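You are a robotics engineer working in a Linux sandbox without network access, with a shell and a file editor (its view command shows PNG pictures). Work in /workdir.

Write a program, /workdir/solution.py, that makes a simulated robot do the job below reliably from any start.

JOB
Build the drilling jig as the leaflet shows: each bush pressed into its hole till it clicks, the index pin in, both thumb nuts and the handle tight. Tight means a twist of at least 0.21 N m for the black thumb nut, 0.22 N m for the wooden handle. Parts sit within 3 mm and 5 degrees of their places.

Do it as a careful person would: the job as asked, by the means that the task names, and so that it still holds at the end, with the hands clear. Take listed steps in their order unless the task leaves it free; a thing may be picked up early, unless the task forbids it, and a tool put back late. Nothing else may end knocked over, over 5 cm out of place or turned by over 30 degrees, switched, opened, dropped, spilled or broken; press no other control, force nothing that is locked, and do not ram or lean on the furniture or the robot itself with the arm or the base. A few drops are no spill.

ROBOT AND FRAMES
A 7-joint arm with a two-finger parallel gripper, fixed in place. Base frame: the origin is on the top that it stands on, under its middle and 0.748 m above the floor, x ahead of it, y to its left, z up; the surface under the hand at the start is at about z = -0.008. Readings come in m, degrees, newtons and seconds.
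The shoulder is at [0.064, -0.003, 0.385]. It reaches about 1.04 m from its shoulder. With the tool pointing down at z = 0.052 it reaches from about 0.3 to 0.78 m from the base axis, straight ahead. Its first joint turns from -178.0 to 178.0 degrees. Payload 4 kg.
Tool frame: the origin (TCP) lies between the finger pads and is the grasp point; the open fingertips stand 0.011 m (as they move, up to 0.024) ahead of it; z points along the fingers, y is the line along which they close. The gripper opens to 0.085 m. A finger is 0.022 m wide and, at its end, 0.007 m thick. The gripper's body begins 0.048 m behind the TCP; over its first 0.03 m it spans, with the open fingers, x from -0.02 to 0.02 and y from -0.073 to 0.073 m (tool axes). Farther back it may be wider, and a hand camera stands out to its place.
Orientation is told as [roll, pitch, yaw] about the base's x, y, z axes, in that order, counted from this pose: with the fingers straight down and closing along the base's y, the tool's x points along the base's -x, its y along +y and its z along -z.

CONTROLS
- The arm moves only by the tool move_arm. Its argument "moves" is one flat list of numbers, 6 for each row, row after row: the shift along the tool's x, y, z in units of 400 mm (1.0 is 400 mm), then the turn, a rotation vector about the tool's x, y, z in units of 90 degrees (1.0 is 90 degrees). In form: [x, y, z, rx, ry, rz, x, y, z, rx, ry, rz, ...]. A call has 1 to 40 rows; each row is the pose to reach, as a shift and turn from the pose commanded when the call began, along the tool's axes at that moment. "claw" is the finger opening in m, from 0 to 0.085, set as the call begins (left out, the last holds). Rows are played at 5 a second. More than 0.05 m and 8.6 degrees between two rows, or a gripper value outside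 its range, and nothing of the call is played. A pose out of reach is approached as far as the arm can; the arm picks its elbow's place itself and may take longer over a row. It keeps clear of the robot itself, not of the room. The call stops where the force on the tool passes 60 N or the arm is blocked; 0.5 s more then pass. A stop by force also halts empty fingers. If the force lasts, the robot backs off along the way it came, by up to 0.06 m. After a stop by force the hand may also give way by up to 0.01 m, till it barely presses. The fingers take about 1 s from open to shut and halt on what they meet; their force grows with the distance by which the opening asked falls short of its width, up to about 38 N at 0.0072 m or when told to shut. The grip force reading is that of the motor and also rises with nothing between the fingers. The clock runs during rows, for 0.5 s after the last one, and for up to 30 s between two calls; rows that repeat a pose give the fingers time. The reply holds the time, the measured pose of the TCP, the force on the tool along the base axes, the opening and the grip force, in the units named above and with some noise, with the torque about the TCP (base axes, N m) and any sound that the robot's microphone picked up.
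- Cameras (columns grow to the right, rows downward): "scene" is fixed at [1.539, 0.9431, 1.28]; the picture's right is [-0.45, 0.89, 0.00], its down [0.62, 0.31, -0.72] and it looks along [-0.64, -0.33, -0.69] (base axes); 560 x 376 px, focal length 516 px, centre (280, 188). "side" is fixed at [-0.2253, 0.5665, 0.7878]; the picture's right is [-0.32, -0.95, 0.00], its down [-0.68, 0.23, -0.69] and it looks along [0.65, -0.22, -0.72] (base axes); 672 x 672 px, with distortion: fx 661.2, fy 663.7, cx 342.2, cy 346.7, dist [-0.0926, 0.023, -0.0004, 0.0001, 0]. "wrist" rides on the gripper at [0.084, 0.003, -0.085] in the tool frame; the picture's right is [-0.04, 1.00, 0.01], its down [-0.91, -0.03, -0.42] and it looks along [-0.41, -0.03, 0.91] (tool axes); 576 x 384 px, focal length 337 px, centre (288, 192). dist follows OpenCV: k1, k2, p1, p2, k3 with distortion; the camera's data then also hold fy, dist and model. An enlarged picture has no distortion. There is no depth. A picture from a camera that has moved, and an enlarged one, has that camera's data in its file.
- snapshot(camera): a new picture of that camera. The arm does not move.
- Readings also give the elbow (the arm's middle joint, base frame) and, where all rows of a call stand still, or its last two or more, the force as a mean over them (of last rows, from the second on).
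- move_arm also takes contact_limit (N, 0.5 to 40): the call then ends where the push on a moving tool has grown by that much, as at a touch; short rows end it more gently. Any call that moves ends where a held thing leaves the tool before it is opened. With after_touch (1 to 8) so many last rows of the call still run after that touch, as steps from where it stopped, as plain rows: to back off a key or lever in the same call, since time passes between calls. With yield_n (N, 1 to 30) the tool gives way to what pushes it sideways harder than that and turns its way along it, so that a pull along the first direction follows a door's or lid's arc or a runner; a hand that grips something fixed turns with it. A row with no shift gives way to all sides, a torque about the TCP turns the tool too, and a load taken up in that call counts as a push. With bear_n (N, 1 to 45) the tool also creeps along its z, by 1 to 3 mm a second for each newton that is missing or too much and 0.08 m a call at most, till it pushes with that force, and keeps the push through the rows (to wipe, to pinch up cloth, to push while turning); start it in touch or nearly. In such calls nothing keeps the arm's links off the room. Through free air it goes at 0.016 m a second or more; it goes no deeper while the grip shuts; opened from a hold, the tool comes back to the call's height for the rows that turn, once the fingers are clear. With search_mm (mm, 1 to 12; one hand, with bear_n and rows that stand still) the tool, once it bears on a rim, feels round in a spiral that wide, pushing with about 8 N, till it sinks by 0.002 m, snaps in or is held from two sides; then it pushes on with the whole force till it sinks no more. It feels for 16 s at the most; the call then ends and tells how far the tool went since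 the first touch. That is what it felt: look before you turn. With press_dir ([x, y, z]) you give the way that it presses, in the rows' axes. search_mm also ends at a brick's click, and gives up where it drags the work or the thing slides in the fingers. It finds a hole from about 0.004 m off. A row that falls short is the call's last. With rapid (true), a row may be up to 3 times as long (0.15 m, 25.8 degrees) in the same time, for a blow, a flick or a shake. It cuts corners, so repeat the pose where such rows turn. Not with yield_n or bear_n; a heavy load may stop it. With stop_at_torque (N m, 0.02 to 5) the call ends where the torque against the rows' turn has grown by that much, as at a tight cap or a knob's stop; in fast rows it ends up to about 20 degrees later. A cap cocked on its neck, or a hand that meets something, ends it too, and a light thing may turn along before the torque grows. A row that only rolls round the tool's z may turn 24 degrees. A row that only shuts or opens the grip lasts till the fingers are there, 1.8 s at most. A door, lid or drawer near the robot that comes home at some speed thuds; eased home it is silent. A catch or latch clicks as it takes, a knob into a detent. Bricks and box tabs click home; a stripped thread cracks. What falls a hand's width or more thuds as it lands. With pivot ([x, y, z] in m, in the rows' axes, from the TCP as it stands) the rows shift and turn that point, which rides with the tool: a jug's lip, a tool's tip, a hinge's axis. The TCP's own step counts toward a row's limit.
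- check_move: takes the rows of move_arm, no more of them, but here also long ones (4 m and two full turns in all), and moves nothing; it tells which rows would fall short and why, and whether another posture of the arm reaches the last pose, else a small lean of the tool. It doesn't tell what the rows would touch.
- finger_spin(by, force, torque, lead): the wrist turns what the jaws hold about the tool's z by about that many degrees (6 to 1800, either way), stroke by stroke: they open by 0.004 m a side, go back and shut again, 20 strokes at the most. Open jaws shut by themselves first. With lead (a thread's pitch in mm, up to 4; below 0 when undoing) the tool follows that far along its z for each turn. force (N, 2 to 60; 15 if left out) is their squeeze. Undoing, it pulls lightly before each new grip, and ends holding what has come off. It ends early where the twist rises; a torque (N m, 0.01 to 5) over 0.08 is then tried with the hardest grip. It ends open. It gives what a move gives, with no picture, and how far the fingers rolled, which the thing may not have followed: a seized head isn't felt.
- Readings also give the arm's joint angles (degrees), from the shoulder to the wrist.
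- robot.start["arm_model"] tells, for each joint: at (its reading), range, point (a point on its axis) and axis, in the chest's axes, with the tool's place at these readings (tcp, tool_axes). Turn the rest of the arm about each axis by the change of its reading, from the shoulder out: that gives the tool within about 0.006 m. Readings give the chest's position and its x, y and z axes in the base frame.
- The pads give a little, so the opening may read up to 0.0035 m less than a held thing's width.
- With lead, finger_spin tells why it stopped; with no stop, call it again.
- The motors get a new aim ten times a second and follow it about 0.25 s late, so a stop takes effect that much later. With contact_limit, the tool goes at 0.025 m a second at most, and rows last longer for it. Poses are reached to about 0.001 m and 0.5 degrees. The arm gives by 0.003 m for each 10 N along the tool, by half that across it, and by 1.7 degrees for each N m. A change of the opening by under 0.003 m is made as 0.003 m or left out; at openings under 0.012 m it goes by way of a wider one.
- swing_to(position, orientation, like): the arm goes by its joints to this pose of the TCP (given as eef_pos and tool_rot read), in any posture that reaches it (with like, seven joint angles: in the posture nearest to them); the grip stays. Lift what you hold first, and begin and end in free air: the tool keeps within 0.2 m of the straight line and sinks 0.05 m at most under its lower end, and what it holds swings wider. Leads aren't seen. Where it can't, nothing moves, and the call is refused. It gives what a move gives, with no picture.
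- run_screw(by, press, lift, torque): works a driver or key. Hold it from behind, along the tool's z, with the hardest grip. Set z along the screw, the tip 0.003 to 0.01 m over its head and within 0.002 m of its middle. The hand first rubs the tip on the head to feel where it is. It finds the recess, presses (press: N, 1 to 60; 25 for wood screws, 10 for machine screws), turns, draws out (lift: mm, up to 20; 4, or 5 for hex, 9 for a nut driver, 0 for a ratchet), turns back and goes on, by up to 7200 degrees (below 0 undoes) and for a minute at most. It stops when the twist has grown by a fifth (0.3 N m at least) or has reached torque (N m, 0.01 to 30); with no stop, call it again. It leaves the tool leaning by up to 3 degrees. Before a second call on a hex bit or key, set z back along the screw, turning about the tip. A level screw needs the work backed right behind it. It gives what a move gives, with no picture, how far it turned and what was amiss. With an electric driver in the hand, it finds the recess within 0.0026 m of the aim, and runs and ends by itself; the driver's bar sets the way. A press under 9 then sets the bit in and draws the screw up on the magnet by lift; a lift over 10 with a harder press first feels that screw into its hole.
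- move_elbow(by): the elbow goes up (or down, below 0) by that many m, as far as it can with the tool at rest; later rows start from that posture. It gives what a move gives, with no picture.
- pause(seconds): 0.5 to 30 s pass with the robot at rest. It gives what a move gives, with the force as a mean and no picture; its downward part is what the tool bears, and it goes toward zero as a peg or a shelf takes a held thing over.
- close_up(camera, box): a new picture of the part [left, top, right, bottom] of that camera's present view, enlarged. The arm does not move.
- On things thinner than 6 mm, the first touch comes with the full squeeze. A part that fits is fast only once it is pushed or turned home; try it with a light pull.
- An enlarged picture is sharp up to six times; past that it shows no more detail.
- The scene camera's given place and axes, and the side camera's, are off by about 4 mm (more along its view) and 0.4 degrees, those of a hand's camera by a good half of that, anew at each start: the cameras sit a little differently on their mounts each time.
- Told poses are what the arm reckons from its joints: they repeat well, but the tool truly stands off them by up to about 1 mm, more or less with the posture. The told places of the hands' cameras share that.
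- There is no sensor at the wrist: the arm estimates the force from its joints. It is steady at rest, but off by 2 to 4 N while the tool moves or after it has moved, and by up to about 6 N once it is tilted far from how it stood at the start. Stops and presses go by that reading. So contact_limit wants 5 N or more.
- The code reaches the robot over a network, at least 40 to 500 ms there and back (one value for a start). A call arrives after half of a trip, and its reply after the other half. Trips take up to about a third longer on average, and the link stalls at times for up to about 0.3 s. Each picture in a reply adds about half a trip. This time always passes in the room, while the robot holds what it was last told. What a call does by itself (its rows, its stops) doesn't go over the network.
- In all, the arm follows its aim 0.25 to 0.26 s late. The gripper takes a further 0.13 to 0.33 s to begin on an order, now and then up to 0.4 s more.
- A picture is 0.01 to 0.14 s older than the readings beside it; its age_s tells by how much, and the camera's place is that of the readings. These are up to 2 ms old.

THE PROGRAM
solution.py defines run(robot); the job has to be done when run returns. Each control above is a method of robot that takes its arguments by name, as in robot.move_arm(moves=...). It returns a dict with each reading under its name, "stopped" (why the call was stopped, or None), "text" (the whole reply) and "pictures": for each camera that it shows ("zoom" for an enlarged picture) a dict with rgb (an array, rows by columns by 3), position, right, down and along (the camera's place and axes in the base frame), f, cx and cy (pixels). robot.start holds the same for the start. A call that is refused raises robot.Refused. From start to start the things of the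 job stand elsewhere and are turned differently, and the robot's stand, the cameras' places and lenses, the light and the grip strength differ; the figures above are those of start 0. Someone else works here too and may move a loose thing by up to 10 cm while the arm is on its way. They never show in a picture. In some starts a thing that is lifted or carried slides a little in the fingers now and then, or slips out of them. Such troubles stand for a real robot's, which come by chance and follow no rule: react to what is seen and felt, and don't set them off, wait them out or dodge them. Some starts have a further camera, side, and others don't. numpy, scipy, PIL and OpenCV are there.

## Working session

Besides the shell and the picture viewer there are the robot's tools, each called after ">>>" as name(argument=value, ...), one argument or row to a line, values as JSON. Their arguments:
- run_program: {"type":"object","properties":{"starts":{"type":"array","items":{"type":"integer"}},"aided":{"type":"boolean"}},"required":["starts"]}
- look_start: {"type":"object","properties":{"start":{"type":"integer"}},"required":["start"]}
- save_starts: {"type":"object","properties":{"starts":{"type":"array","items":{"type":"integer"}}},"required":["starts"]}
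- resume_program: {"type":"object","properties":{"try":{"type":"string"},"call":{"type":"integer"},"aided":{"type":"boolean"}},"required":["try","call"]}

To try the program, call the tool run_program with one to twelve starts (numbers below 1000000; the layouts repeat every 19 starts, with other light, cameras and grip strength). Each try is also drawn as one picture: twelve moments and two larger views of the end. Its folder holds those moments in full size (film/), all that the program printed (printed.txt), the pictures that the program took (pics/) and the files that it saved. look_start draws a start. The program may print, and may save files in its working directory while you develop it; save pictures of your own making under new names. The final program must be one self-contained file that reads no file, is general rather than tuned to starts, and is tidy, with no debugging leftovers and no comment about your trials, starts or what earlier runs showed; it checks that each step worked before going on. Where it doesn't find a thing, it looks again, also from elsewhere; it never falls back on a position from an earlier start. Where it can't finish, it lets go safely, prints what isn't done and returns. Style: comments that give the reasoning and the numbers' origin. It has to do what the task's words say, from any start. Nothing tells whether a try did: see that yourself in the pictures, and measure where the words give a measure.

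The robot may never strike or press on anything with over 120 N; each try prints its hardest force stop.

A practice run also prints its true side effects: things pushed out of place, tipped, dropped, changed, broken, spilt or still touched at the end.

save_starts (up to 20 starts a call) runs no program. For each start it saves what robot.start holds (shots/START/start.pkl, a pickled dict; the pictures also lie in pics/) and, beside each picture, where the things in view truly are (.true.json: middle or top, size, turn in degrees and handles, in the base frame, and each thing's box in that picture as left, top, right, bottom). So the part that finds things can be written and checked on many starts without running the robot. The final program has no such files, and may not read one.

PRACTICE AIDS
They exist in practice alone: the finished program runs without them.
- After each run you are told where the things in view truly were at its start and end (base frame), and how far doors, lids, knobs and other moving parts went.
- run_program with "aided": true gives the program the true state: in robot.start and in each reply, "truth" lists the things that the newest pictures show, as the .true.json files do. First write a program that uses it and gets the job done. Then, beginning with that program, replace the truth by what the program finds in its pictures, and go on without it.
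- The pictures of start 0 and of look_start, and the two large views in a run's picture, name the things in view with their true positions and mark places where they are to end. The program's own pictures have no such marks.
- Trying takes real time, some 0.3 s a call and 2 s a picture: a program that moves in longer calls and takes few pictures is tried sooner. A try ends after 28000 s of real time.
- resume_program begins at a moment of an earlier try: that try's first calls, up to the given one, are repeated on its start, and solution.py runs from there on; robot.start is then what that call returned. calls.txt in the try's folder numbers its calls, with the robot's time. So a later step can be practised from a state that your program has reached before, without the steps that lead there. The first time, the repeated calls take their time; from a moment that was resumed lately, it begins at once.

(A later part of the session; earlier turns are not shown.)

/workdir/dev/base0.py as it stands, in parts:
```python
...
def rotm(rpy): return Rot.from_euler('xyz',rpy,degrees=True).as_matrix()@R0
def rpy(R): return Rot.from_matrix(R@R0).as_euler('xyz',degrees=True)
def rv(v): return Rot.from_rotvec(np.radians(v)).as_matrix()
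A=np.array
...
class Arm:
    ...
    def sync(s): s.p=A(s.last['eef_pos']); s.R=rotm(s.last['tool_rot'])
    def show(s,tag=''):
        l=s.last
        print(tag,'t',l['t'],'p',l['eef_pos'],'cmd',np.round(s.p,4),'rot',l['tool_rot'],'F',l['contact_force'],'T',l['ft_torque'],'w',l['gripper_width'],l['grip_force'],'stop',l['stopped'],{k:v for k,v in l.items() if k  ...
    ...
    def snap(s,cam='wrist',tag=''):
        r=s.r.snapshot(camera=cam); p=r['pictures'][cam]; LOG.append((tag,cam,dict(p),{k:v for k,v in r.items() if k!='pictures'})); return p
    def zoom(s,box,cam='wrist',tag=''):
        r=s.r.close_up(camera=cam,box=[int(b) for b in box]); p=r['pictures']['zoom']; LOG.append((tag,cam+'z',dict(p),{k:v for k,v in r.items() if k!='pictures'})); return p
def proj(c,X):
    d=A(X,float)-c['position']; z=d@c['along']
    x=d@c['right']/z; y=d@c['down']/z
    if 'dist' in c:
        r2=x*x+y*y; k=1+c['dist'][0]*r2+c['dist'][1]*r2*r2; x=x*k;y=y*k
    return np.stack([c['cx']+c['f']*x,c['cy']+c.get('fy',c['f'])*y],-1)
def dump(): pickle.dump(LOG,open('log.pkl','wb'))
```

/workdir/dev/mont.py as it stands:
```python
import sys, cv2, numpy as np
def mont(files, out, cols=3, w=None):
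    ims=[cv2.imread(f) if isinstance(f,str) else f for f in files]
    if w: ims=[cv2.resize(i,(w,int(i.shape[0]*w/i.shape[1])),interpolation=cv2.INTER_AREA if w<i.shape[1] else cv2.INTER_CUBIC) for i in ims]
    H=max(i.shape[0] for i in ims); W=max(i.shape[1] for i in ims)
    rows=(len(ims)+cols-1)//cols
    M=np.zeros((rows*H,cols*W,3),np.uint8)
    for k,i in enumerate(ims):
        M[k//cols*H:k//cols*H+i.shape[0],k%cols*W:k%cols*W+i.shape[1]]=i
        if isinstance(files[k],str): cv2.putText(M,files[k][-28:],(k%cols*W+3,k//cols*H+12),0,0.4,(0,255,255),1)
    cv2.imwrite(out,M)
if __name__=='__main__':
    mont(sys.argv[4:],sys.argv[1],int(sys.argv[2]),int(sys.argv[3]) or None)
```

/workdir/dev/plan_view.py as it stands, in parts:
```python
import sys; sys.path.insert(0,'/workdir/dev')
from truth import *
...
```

View /workdir/view/a.png

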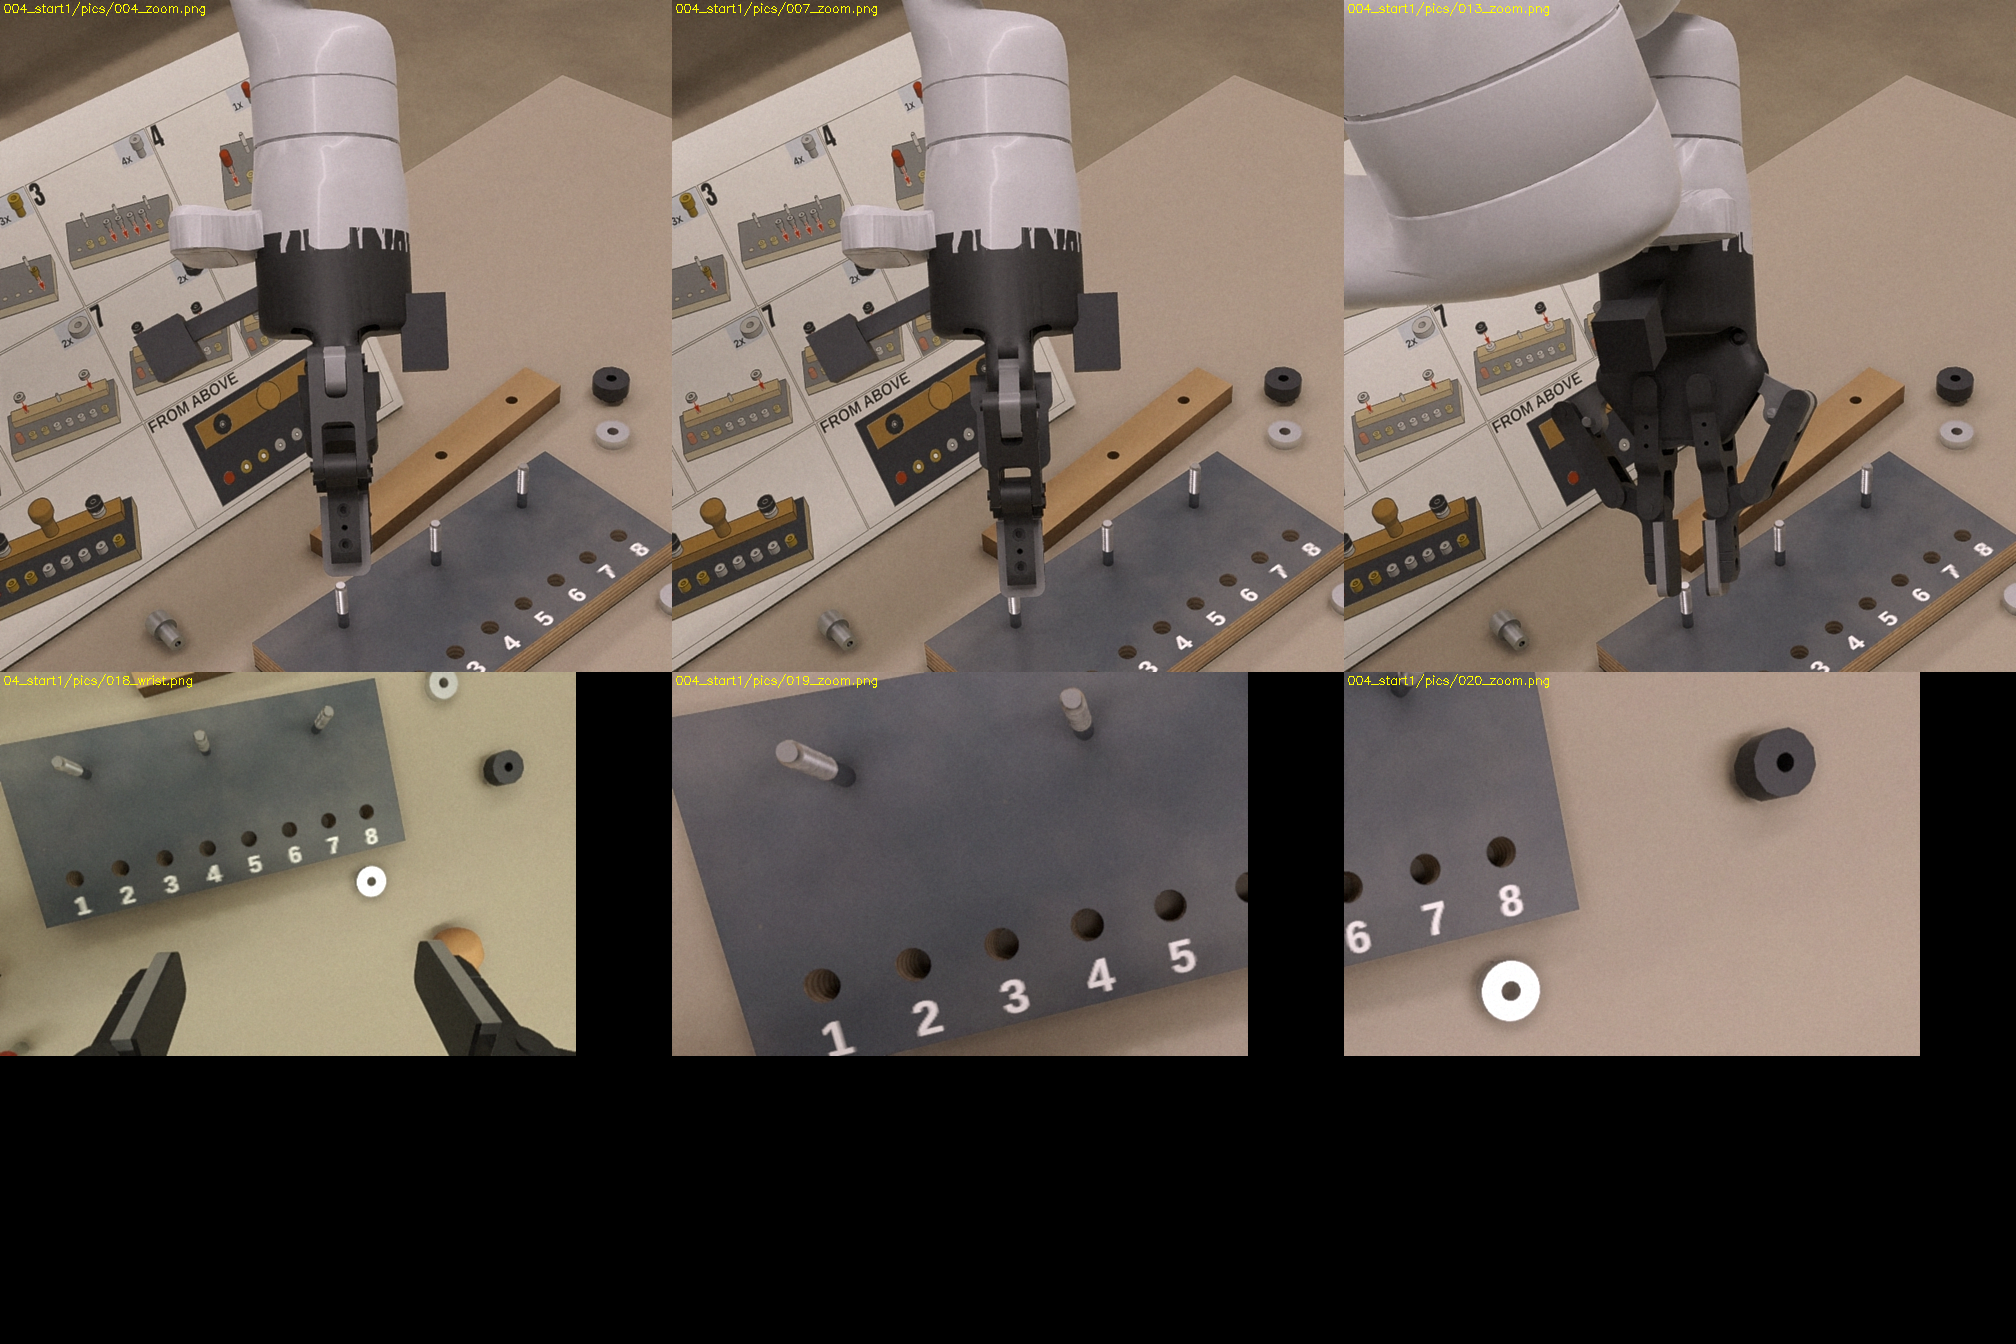

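View /workdir/view/b.png

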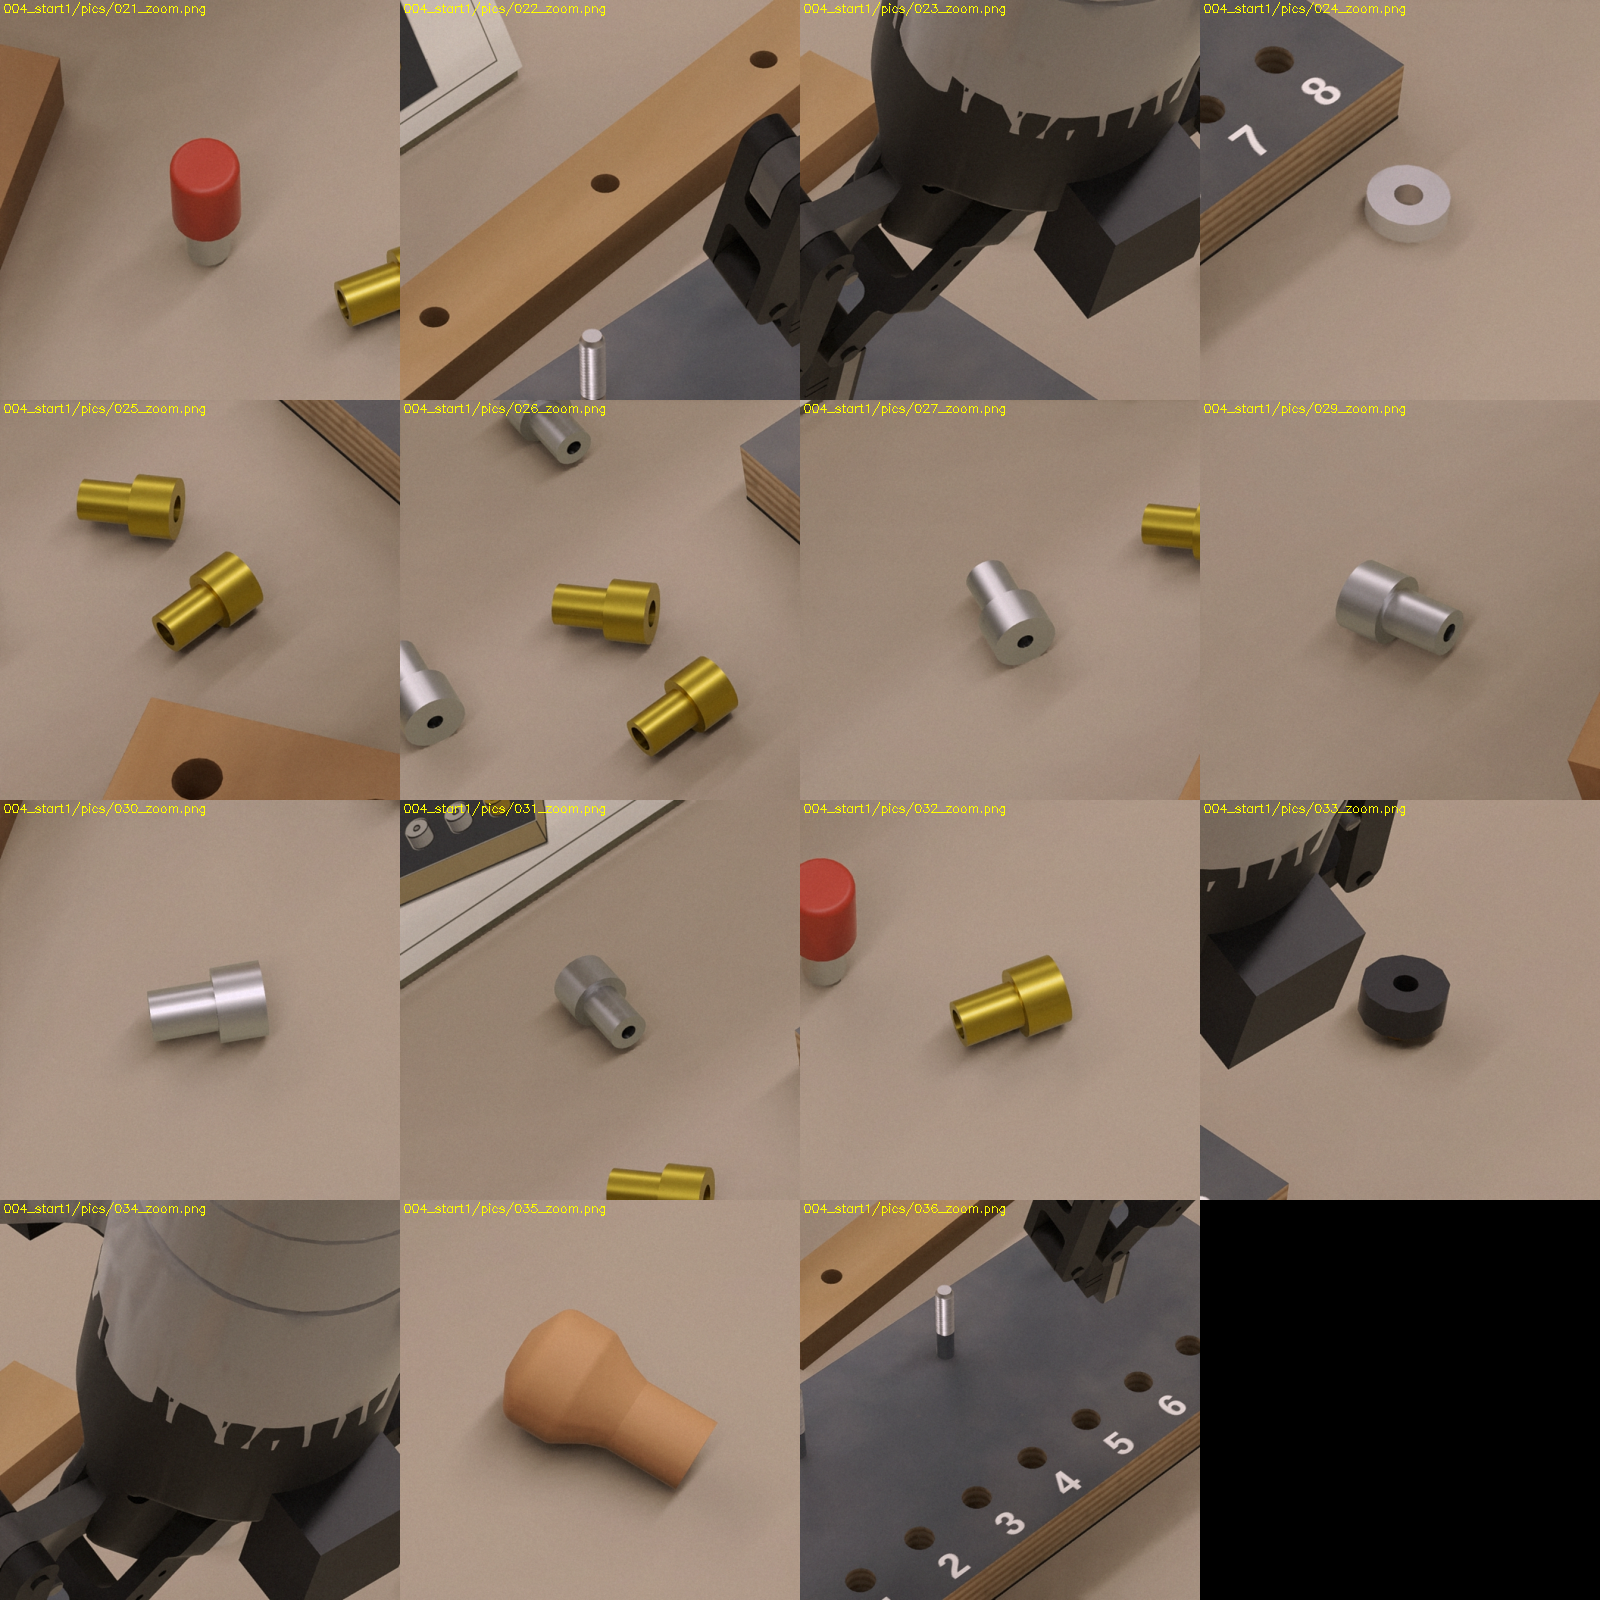

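```bash
cd /workdir; python3 - <<'E'
import pickle,numpy as np
from scipy.spatial.transform import Rotation as Rot
np.set_printoptions(precision=4,suppress=True)
for s in (0,1,8):
    st=pickle.load(open(f'shots/{s}/start.pkl','rb')); m=st['arm_model']
    P=np.array(m['point'])+st['chest position']; W=np.array(m['axis']); tcp=np.array(m['tcp'])+st['chest position']; R=np.array(m['tool_axes']).T
    for j in range(7):
        r=Rot.from_rotvec(-np.radians(m['at'][j])*W[j]/np.linalg.norm(W[j])).as_matrix()
        P[j+1:]=(P[j+1:]-P[j])@r.T+P[j]; W[j+1:]=W[j+1:]@r.T; tcp=r@(tcp-P[j])+P[j]; R=r@R
    print(np.c_[P,W],tcp,R.ravel())
import glob
for f in sorted(glob.glob('shots/*/start.pkl'))[:38]:
    st=pickle.load(open(f,'rb')); c=st['pictures']['wrist']
    R=Rot.from_euler('xyz',st['tool_rot'],degrees=True).as_matrix()@np.diag([-1,1,-1])
    print(f.split('/')[1],R.T@(c['position']-st['eef_pos']),R.T@c['along'],R.T@c['right'],c['f'],c['cx'],c['cy'],'dist' in c,'| scene',st['pictures']['scene']['f'],'dist' in st['pictures']['scene'])
E
cat > dev/grid.py <<'E'
import sys; sys.path.insert(0,'/workdir/dev')
from base0 import *
def rect(c,O,U,V,ur,vr,res,step=0.01):
    """picture resampled on plane O+uU+vV with a labelled mm grid"""
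    u=np.arange(ur[0],ur[1],res); v=np.arange(vr[0],vr[1],res)
    X=A(O)+u[None,:,None]*A(U)+v[:,None,None]*A(V)
    m=(proj(c,X)-.5).astype(np.float32)
    im=cv2.remap(np.ascontiguousarray(c['rgb'][...,::-1]),m[...,0],m[...,1],cv2.INTER_CUBIC)
    im=(255*(im/255.)**0.7).astype(np.uint8)
    o=im.copy()
    for k in range(int(np.ceil(ur[0]/step)),int(ur[1]/step)+1):
        x=int(round((k*step-ur[0])/res)); cv2.line(o,(x,0),(x,9999),(0,255,0),1)
        if k%2==0: cv2.putText(im,str(int(round(k*step*1000))),(x+1,10),0,.35,(255,0,0))
    for k in range(int(np.ceil(vr[0]/step)),int(vr[1]/step)+1):
        y=int(round((k*step-vr[0])/res)); cv2.line(o,(0,y),(9999,y),(0,255,0),1)
        if k%2==0: cv2.putText(im,str(int(round(k*step*1000))),(0,y-1),0,.35,(255,0,0))
    return cv2.addWeighted(im,.8,o,.2,0)
E
python3 - <<'E'
import sys; sys.path.insert(0,'/workdir/dev')
from grid import *
from mont import mont
L=pickle.load(open('runs/004_start1/log.pkl','rb'))
ims=[]
for i,ax in((1,0),(2,1),(3,1)):
    t,cam,c,r=L[i]; R=rotm(r['tool_rot'])
    ims.append(rect(c,r['eef_pos'],R[:,ax],R[:,2],(-.09,.13),(-.22,.04),.00036))
mont(ims,'view/a.png',3)
E
```

```text
[[ 0.06   -0.0001  0.2564  0.      0.      1.    ]
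 [ 0.06   -0.0054  0.3847 -0.      1.0001  0.    ]
 [ 0.0599 -0.0119  0.5951 -0.      0.     -1.    ]
 [ 0.06   -0.0054  0.8055 -0.0001  1.      0.    ]
 [ 0.06    0.0009  1.014   0.      0.0001 -1.    ]
 [ 0.06    0.0011  1.1198 -0.0001  1.     -0.    ]
 [ 0.0599  0.0012  1.2872  0.0001 -0.     -1.    ]] [0.0598 0.0012 1.4293] [-1.      0.0001 -0.0001 -0.0001 -1.      0.     -0.0001  0.      1.    ]
[[ 0.06    0.      0.2565  0.      0.      1.    ]
 [ 0.06   -0.0054  0.3848  0.      1.      0.    ]
 [ 0.06   -0.0118  0.5952 -0.0001  0.     -1.    ]
 [ 0.06   -0.0054  0.8056 -0.      0.9999 -0.    ]
 [ 0.0602  0.001   1.0141 -0.0002 -0.0001 -1.    ]
 [ 0.0601  0.0012  1.12   -0.0001  1.     -0.0001]
 [ 0.0601  0.0013  1.2874 -0.0001 -0.     -1.    ]] [0.0601 0.0013 1.4295] [-1.      0.0001  0.0001 -0.0001 -1.      0.      0.0001  0.      1.    ]
[[ 0.0601  0.0001  0.2566  0.      0.      1.    ]
 [ 0.0602 -0.0053  0.3849  0.      0.9999  0.    ]
 [ 0.0601 -0.0116  0.5953  0.0001 -0.     -1.    ]
 [ 0.0601 -0.0053  0.8056 -0.0001  1.      0.0001]
 [ 0.06    0.0011  1.0141  0.      0.0001 -1.    ]
 [ 0.0601  0.0013  1.12   -0.      1.      0.0001]
 [ 0.06    0.0015  1.2874 -0.      0.0001 -1.    ]] [0.06   0.0014 1.4295] [-1.      0.      0.     -0.     -1.     -0.0001  0.     -0.0001  1.    ]
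0 [ 0.084   0.0048 -0.0858] [-0.4154 -0.0287  0.9092] [-0.0433  0.999   0.0118] 337.3 288.0 192.0 False | scene 516.5 False
1 [ 0.0842 -0.0007 -0.0865] [-0.4006  0.0023  0.9163] [-0.0382  0.9991 -0.0193] 334.5 288.0 192.0 False | scene 507.6 False
10 [ 0.0741 -0.0033 -0.0825] [-0.4708 -0.0664  0.8797] [-0.1019  0.9946  0.0205] 314.6 288.0 192.0 False | scene 469.4 False
1000 [ 0.078   0.004  -0.0849] [-0.4895 -0.0522  0.8705] [0.0425 0.9956 0.0836] 310.1 288.0 192.0 False | scene 403.4 False
1001 [ 0.0729  0.0042 -0.0812] [-0.3899  0.0706  0.9181] [-0.0455  0.9944 -0.0959] 295.5 288.0 192.0 False | scene 488.4 False
1002 [ 0.081   0.0009 -0.0868] [-0.442   0.0006  0.8971] [0.0813 0.996  0.0394] 301.1 288.0 192.0 False | scene 472.3 False
1003 [ 0.0832  0.0068 -0.0836] [-0.382   0.0193  0.924 ] [0.0599 0.9982 0.0039] 288.3 288.0 192.0 False | scene 422.7 False
1004 [ 0.0786 -0.0036 -0.0841] [-0.3773  0.0297  0.9256] [ 0.0434  0.999  -0.0143] 339.2 288.0 192.0 False | scene 445.6 False
1005 [ 0.0814 -0.0037 -0.0846] [-0.3889 -0.0348  0.9206] [-0.0173  0.9994  0.0305] 306.4 288.0 192.0 False | scene 390.8 False
1006 [ 0.0772 -0.0001 -0.0807] [-0.4968 -0.0086  0.8679] [-0.0334  0.9994 -0.0092] 301.0 288.0 192.0 False | scene 514.4 False
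11 [ 0.0826  0.0022 -0.0848] [-0.5019  0.0206  0.8647] [-0.0332  0.9985 -0.0431] 354.9 288.0 192.0 False | scene 516.5 False
12 [ 0.0769 -0.0013 -0.0834] [-0.3945  0.0523  0.9174] [ 0.0793  0.9966 -0.0228] 294.4 288.0 192.0 False | scene 438.0 False
13 [ 0.0754  0.0003 -0.0868] [-0.4757  0.003   0.8796] [-0.0733  0.9964 -0.043 ] 353.5 288.0 192.0 False | scene 449.7 False
14 [ 0.0782 -0.0005 -0.0862] [-0.3908  0.0241  0.9202] [-0.0501  0.9977 -0.0474] 358.6 288.0 192.0 False | scene 460.4 False
15 [ 0.0795 -0.0006 -0.0838] [-0.3776 -0.0122  0.9259] [0.0274 0.9993 0.0243] 317.8 288.0 192.0 False | scene 413.0 False
16 [ 0.0793 -0.0043 -0.0866] [-0.44   -0.0179  0.8978] [0.0072 0.9997 0.0235] 306.2 288.0 192.0 False | scene 418.0 False
17 [ 0.0746 -0.0023 -0.0832] [-0.4269  0.0047  0.9043] [ 0.0104  0.9999 -0.0004] 341.2 288.0 192.0 False | scene 516.5 False
18 [ 0.0755 -0.0024 -0.0861] [-0.4996  0.0265  0.8657] [ 0.0118  0.9997 -0.0239] 354.5 288.0 192.0 False | scene 465.2 False
19 [ 0.0846 -0.0007 -0.0867] [-0.4612  0.0172  0.8871] [-0.0569  0.9971 -0.0489] 349.5 288.0 192.0 False | scene 391.9 False
2 [ 0.0829  0.0059 -0.0847] [-0.4196 -0.0583  0.9058] [0.0277 0.9967 0.0771] 349.2 288.0 192.0 False | scene 516.5 False
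20 [ 0.0788  0.0049 -0.0845] [-0.4663 -0.0374  0.8839] [-0.0248  0.9992  0.0292] 285.2 288.0 192.0 False | scene 498.0 False
23 [ 0.0779 -0.0001 -0.0861] [-0.4578  0.0214  0.8888] [-0.0331  0.9986 -0.0412] 330.2 288.0 192.0 False | scene 516.5 False
24 [ 0.0826  0.0032 -0.0852] [-0.4842  0.0684  0.8723] [ 0.0283  0.9977 -0.0624] 332.8 288.0 192.0 False | scene 430.2 False
3 [ 0.0763 -0.0028 -0.0811] [-0.5051  0.0328  0.8624] [ 0.0067  0.9994 -0.034 ] 337.4 288.0 192.0 False | scene 516.5 False
31 [ 0.0758  0.002  -0.0844] [-0.5031 -0.0368  0.8635] [-0.091   0.9958 -0.0107] 340.6 288.0 192.0 False | scene 433.6 False
38 [ 0.0772 -0.0041 -0.0803] [-0.5066 -0.0221  0.8618] [-0.0938  0.9952 -0.0295] 354.4 288.0 192.0 False | scene 373.8 False
39 [ 0.0846  0.0029 -0.0872] [-0.502   0.0648  0.8625] [ 0.1065  0.9942 -0.0126] 341.5 288.0 192.0 False | scene 442.4 False
4 [ 0.0827  0.0057 -0.0838] [-0.4372 -0.0639  0.8971] [-0.0596  0.9973  0.042 ] 336.5 288.0 192.0 False | scene 378.7 False
42 [ 0.0843  0.0018 -0.0871] [-0.3894 -0.0557  0.9193] [0.0261 0.9971 0.0715] 326.5 288.0 192.0 False | scene 516.5 False
43 [ 0.0746  0.0072 -0.0839] [-0.4398 -0.0297  0.8976] [-0.0599  0.9982  0.0037] 287.6 288.0 192.0 False | scene 478.2 False
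5 [ 0.0812  0.007  -0.0813] [-0.4171 -0.0543  0.9072] [0.0186 0.9975 0.0683] 314.6 288.0 192.0 False | scene 479.9 False
50 [ 0.0794 -0.0029 -0.0866] [-0.4797  0.0054  0.8774] [0.0861 0.9955 0.0409] 315.0 288.0 192.0 False | scene 369.6 False
57 [ 0.0804  0.0036 -0.0811] [-0.4354  0.0209  0.9   ] [0.0807 0.9966 0.0159] 350.2 288.0 192.0 False | scene 450.2 False
6 [ 0.0841  0.0034 -0.0852] [-0.4127 -0.0006  0.9109] [0.0445 0.9988 0.0208] 320.9 288.0 192.0 False | scene 516.5 False
69 [ 0.077  -0.0038 -0.0833] [-0.418  -0.0196  0.9082] [0.052  0.9976 0.0456] 286.0 288.0 192.0 False | scene 414.9 False
7 [ 0.0774 -0.0029 -0.0834] [-0.4554  0.0456  0.8891] [ 0.0267  0.9989 -0.0376] 294.9 288.0 192.0 False | scene 459.4 False
8 [ 0.0758 -0.0011 -0.0827] [-0.4021  0.0375  0.9149] [ 0.0108  0.9993 -0.0362] 339.0 288.0 192.0 False | scene 439.6 False
9 [ 0.082   0.     -0.0833] [-0.5017  0.0197  0.8648] [0.0981 0.9946 0.0342] 339.4 288.0 192.0 False | scene 469.5 FalseTraceback (most recent call last):
  File "<stdin>", line 7, in <module>
KeyError: 'tool_rot'
```

View /workdir/view/a.png

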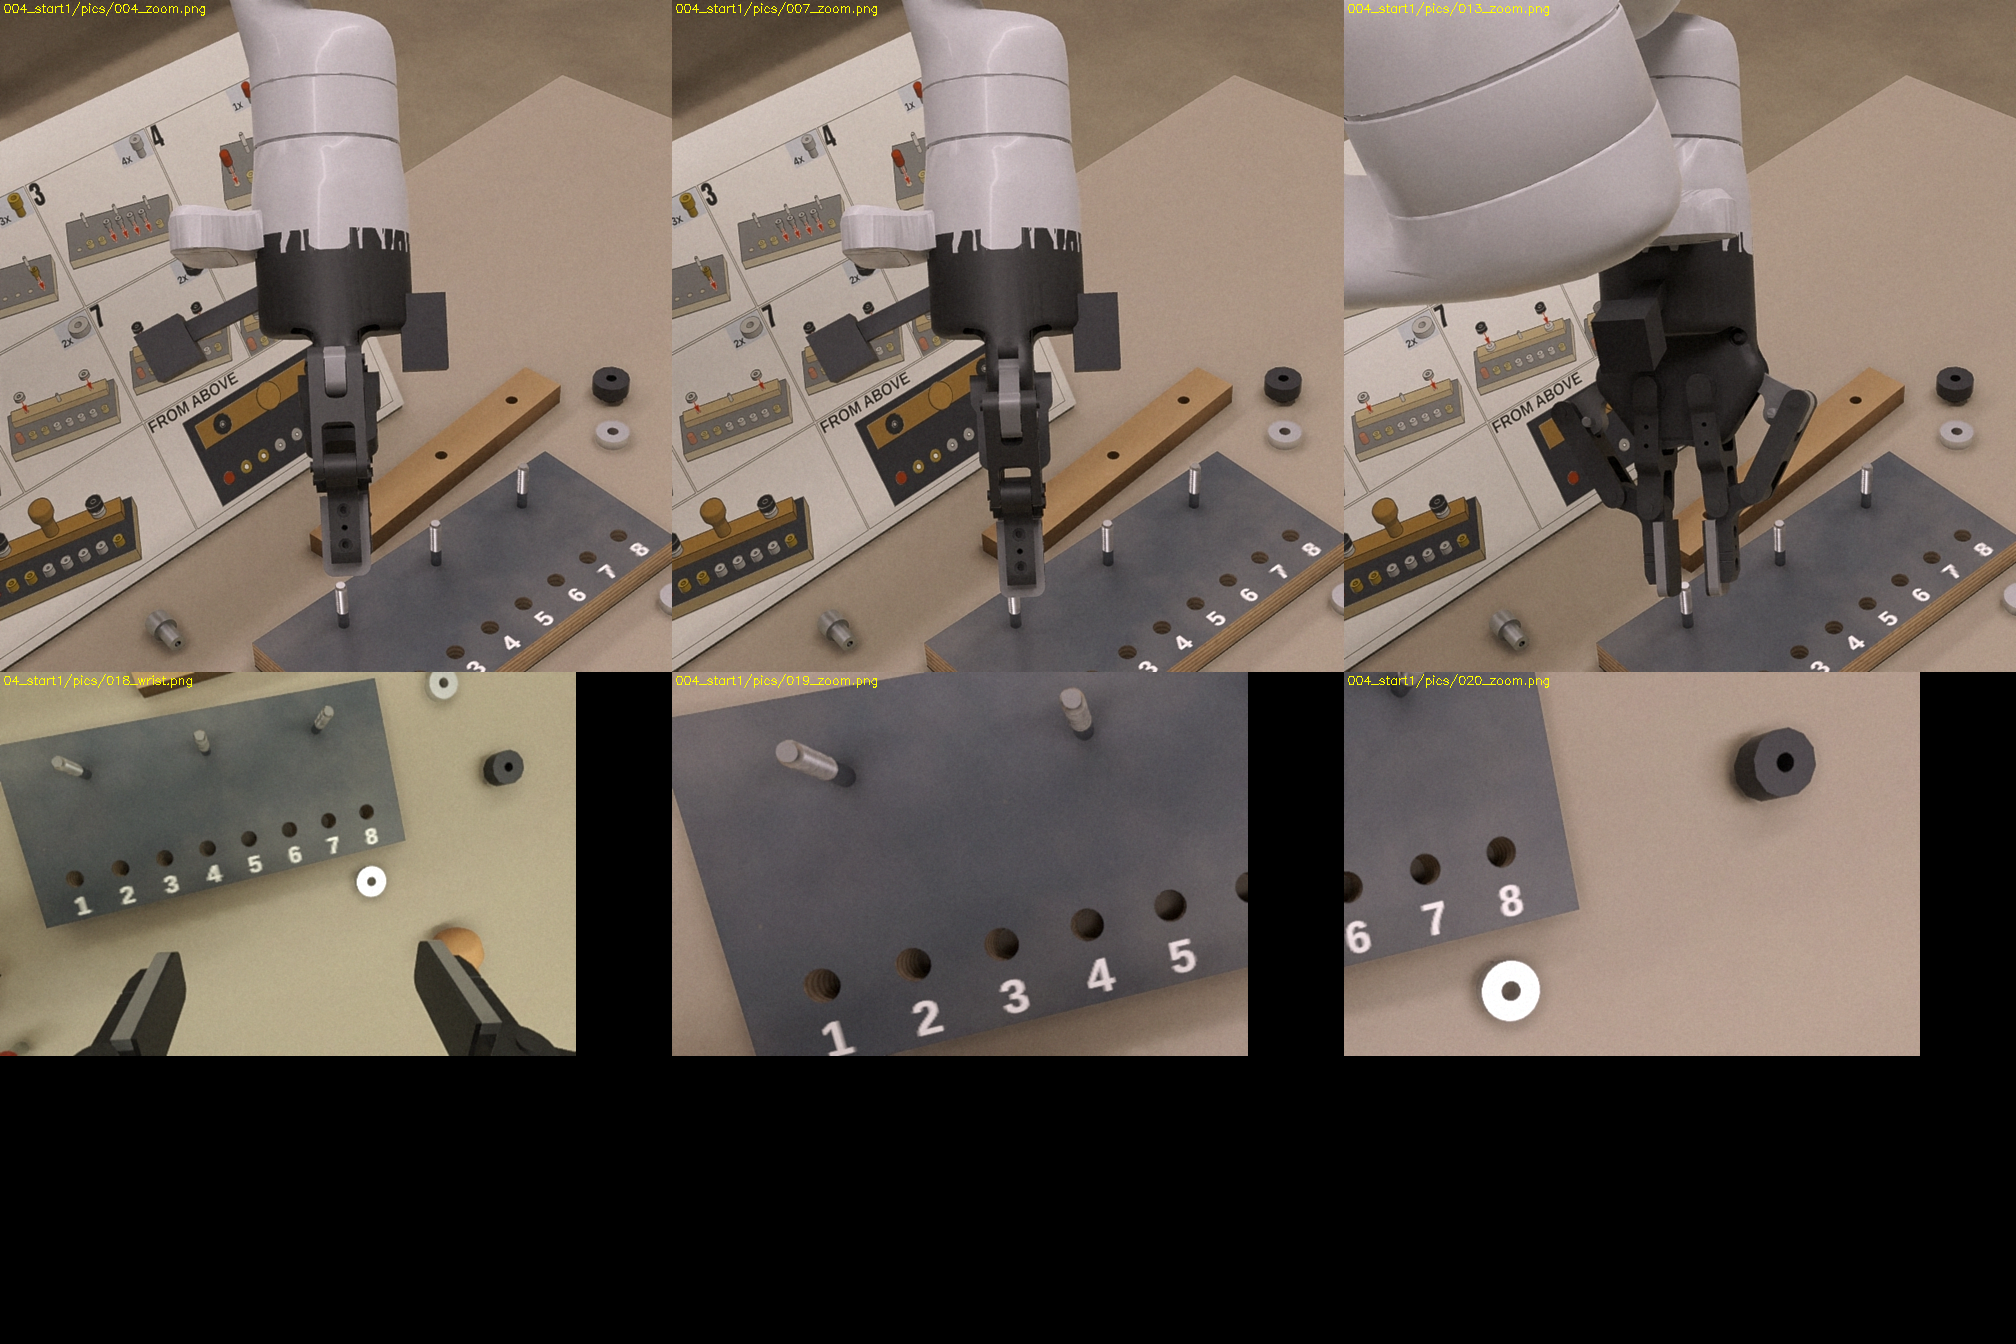

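```bash
cd /workdir; python3 - <<'E'
import sys; sys.path.insert(0,'/workdir/dev')
from grid import *
from mont import mont
L=pickle.load(open('runs/004_start1/log.pkl','rb'))
print(L[1][3].keys(), L[4][3].keys(), L[4][3]['text'])
ims=[]
for i,ax,p,r in((1,0,[0.4601, -0.0499, 0.25],[-40.1, -0.1, 0.2]),(2,1,[0.4592, -0.05, 0.2494],[-11.7, 38.5, 71.8]),(3,1,[0.4592, -0.05, 0.2494],[-11.7, 38.5, 71.8])):
    c=L[i][2]; R=rotm(r)
    ims.append(rect(c,p,R[:,ax],R[:,2],(-.08,.12),(-.2,.04),.0004))
mont(ims,'view/a.png',3)
ims=[]
for s,cam,b in((3,'side',(380,200,610,380)),(4,'side',(470,220,650,380)),(0,'side',(490,420,672,660))):
    c=pickle.load(open(f'shots/{s}/start.pkl','rb'))['pictures'][cam]
    im=cv2.resize(c['rgb'][b[1]:b[3],b[0]:b[2],::-1],None,fx=2,fy=2,interpolation=cv2.INTER_CUBIC); ims.append((255*(im/255.)**.6).astype(np.uint8))
mont(ims,'view/b.png',3)
E
```

```text
dict_keys(['stopped', 'text', '2.22 times; it has an f, cx and cy of its own', 'truth']) dict_keys(['stopped', 'text', 'taken', 'truth']) taken
```

View /workdir/view/a.png

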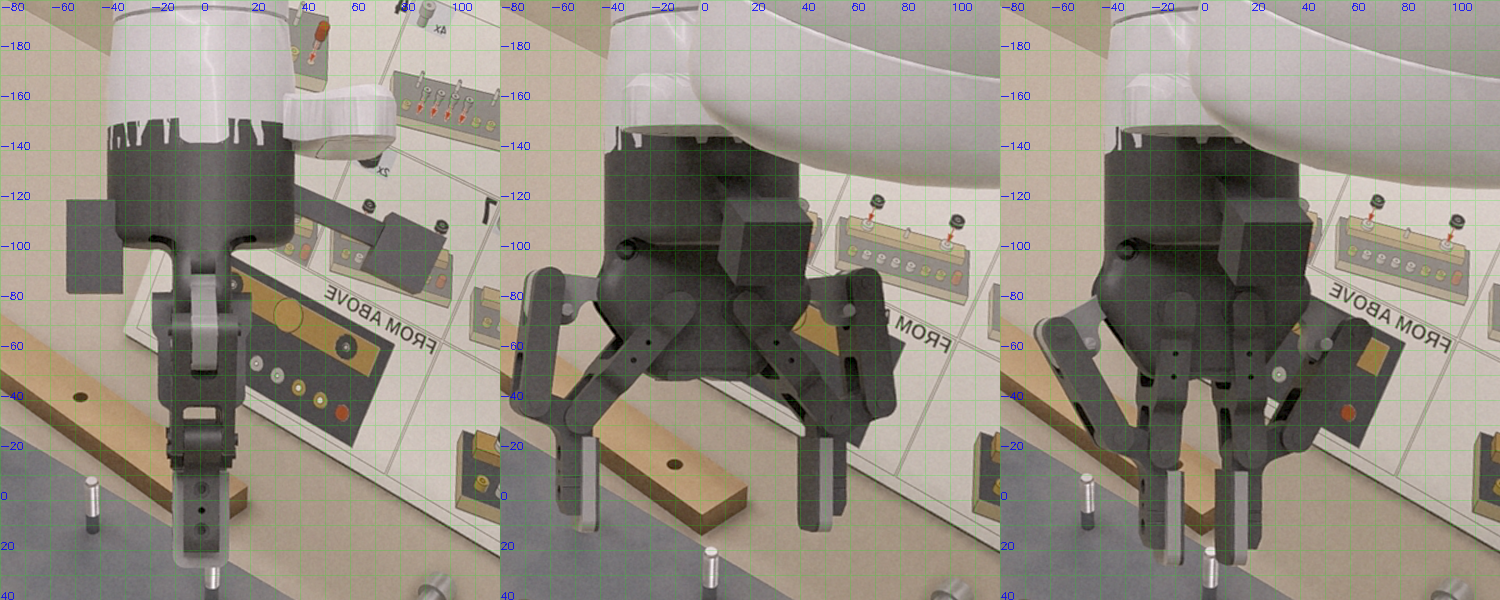

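View /workdir/view/b.png

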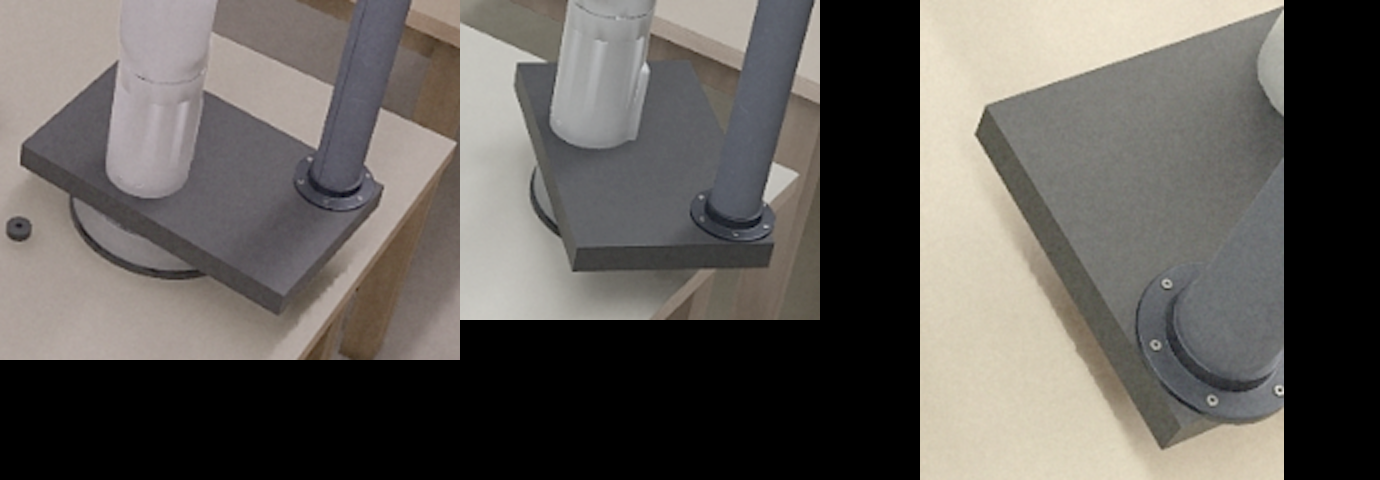

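```bash
cd /workdir; python3 - <<'E'
import sys; sys.path.insert(0,'/workdir/dev')
from grid import *
from mont import mont
ims=[]
for s,cam in((3,'side'),(4,'side'),(3,'scene')):
    c=pickle.load(open(f'shots/{s}/start.pkl','rb'))['pictures'][cam]
    ims.append(rect(c,[0,0,.1],[0,1,0],[1,0,0],(-.18,.26),(-.16,.2),.0009,step=.02))
L=pickle.load(open('runs/004_start1/log.pkl','rb'))
mont(ims,'view/a.png',3)
E
cat dev/base0.py > solution.py; cat >> solution.py <<'E'
def camlook(a,eye,tgt,up,cam0):
    z=A(tgt)-eye; z/=np.linalg.norm(z); x=np.cross(z,up); x/=np.linalg.norm(x); y=np.cross(z,x)
    R=np.c_[x,y,z]@cam0[1].T; p=eye-R@cam0[0]
    az=-np.degrees(np.arctan2(p[1],p[0]))
    try:
        a.last=a.r.swing_to(position=[float(v) for v in p],orientation=[float(v) for v in rpy(R)],like=[float(-az),30,0,90,0,60,0]); a.sync(); a.show(); print(p,a.last['joint angles'],a.last['text'][-150:])
        return True
    except a.r.Refused as e: print('refused',e)
def run(robot):
    a=Arm(robot)
    c=robot.start['pictures']['wrist']; cam0=(a.R.T@(c['position']-a.p),a.R.T@np.c_[c['right'],c['down'],c['along']])
    c=A([0.534,0.14,0.014])
    for yaw in (130,40,-50):
        camlook(a,c+[0,0,.3],c,rv([0,0,yaw])@[1,0,0],cam0); a.snap(tag='plate')
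        a.zoom([96,64,480,320],tag='plate')
    for d,yaw in (((.1,0,.2),180-40),((-.1,0,.2),0),((0,-.12,.18),90)):
        camlook(a,c+d,c,rv([0,0,yaw])@[1,0,0],cam0); a.zoom([0,0,576,384],tag='plate')
    l=A([0.277,0.292,0.127]); n=rv([0,0,43])@[0,-1,0]
    for d in (n*.3+[0,0,.3],n*.2+[0.15,0.15,.35],n*0.02+[0,0,.45]):
        if camlook(a,l+d,l,-n,cam0): a.zoom([0,0,576,384],tag='leaf')
    for az,r in ((60,.3),(60,.6),(30,.6),(0,.6),(-30,.6),(0,.3)):
        u=rv([0,0,az])@[1,0,0]; p=u*r+[.06,0,0]
        if camlook(a,p+[0,0,.48],p,u,cam0): a.snap(tag='survey'); a.zoom([0,0,576,384],tag='survey')
    for n,c,yaw in (('handle',[0.784,0.11,0.012],0),('fence',[0.521,0.287,0.012],-44),('bush',[0.468,-0.193,0.003],0),('nut',[0.739,0.28,0.003],0),('spacer',[0.679,0.139,-0.002],0)):
        c=A(c); camlook(a,c+[0,0,.22],c,rv([0,0,yaw])@[1,0,0],cam0); a.zoom([288-72,192-48,288+72,192+48] if n!='fence' else [72,48,504,336],tag=n)
    dump()
E
```

```text
(no output)
```

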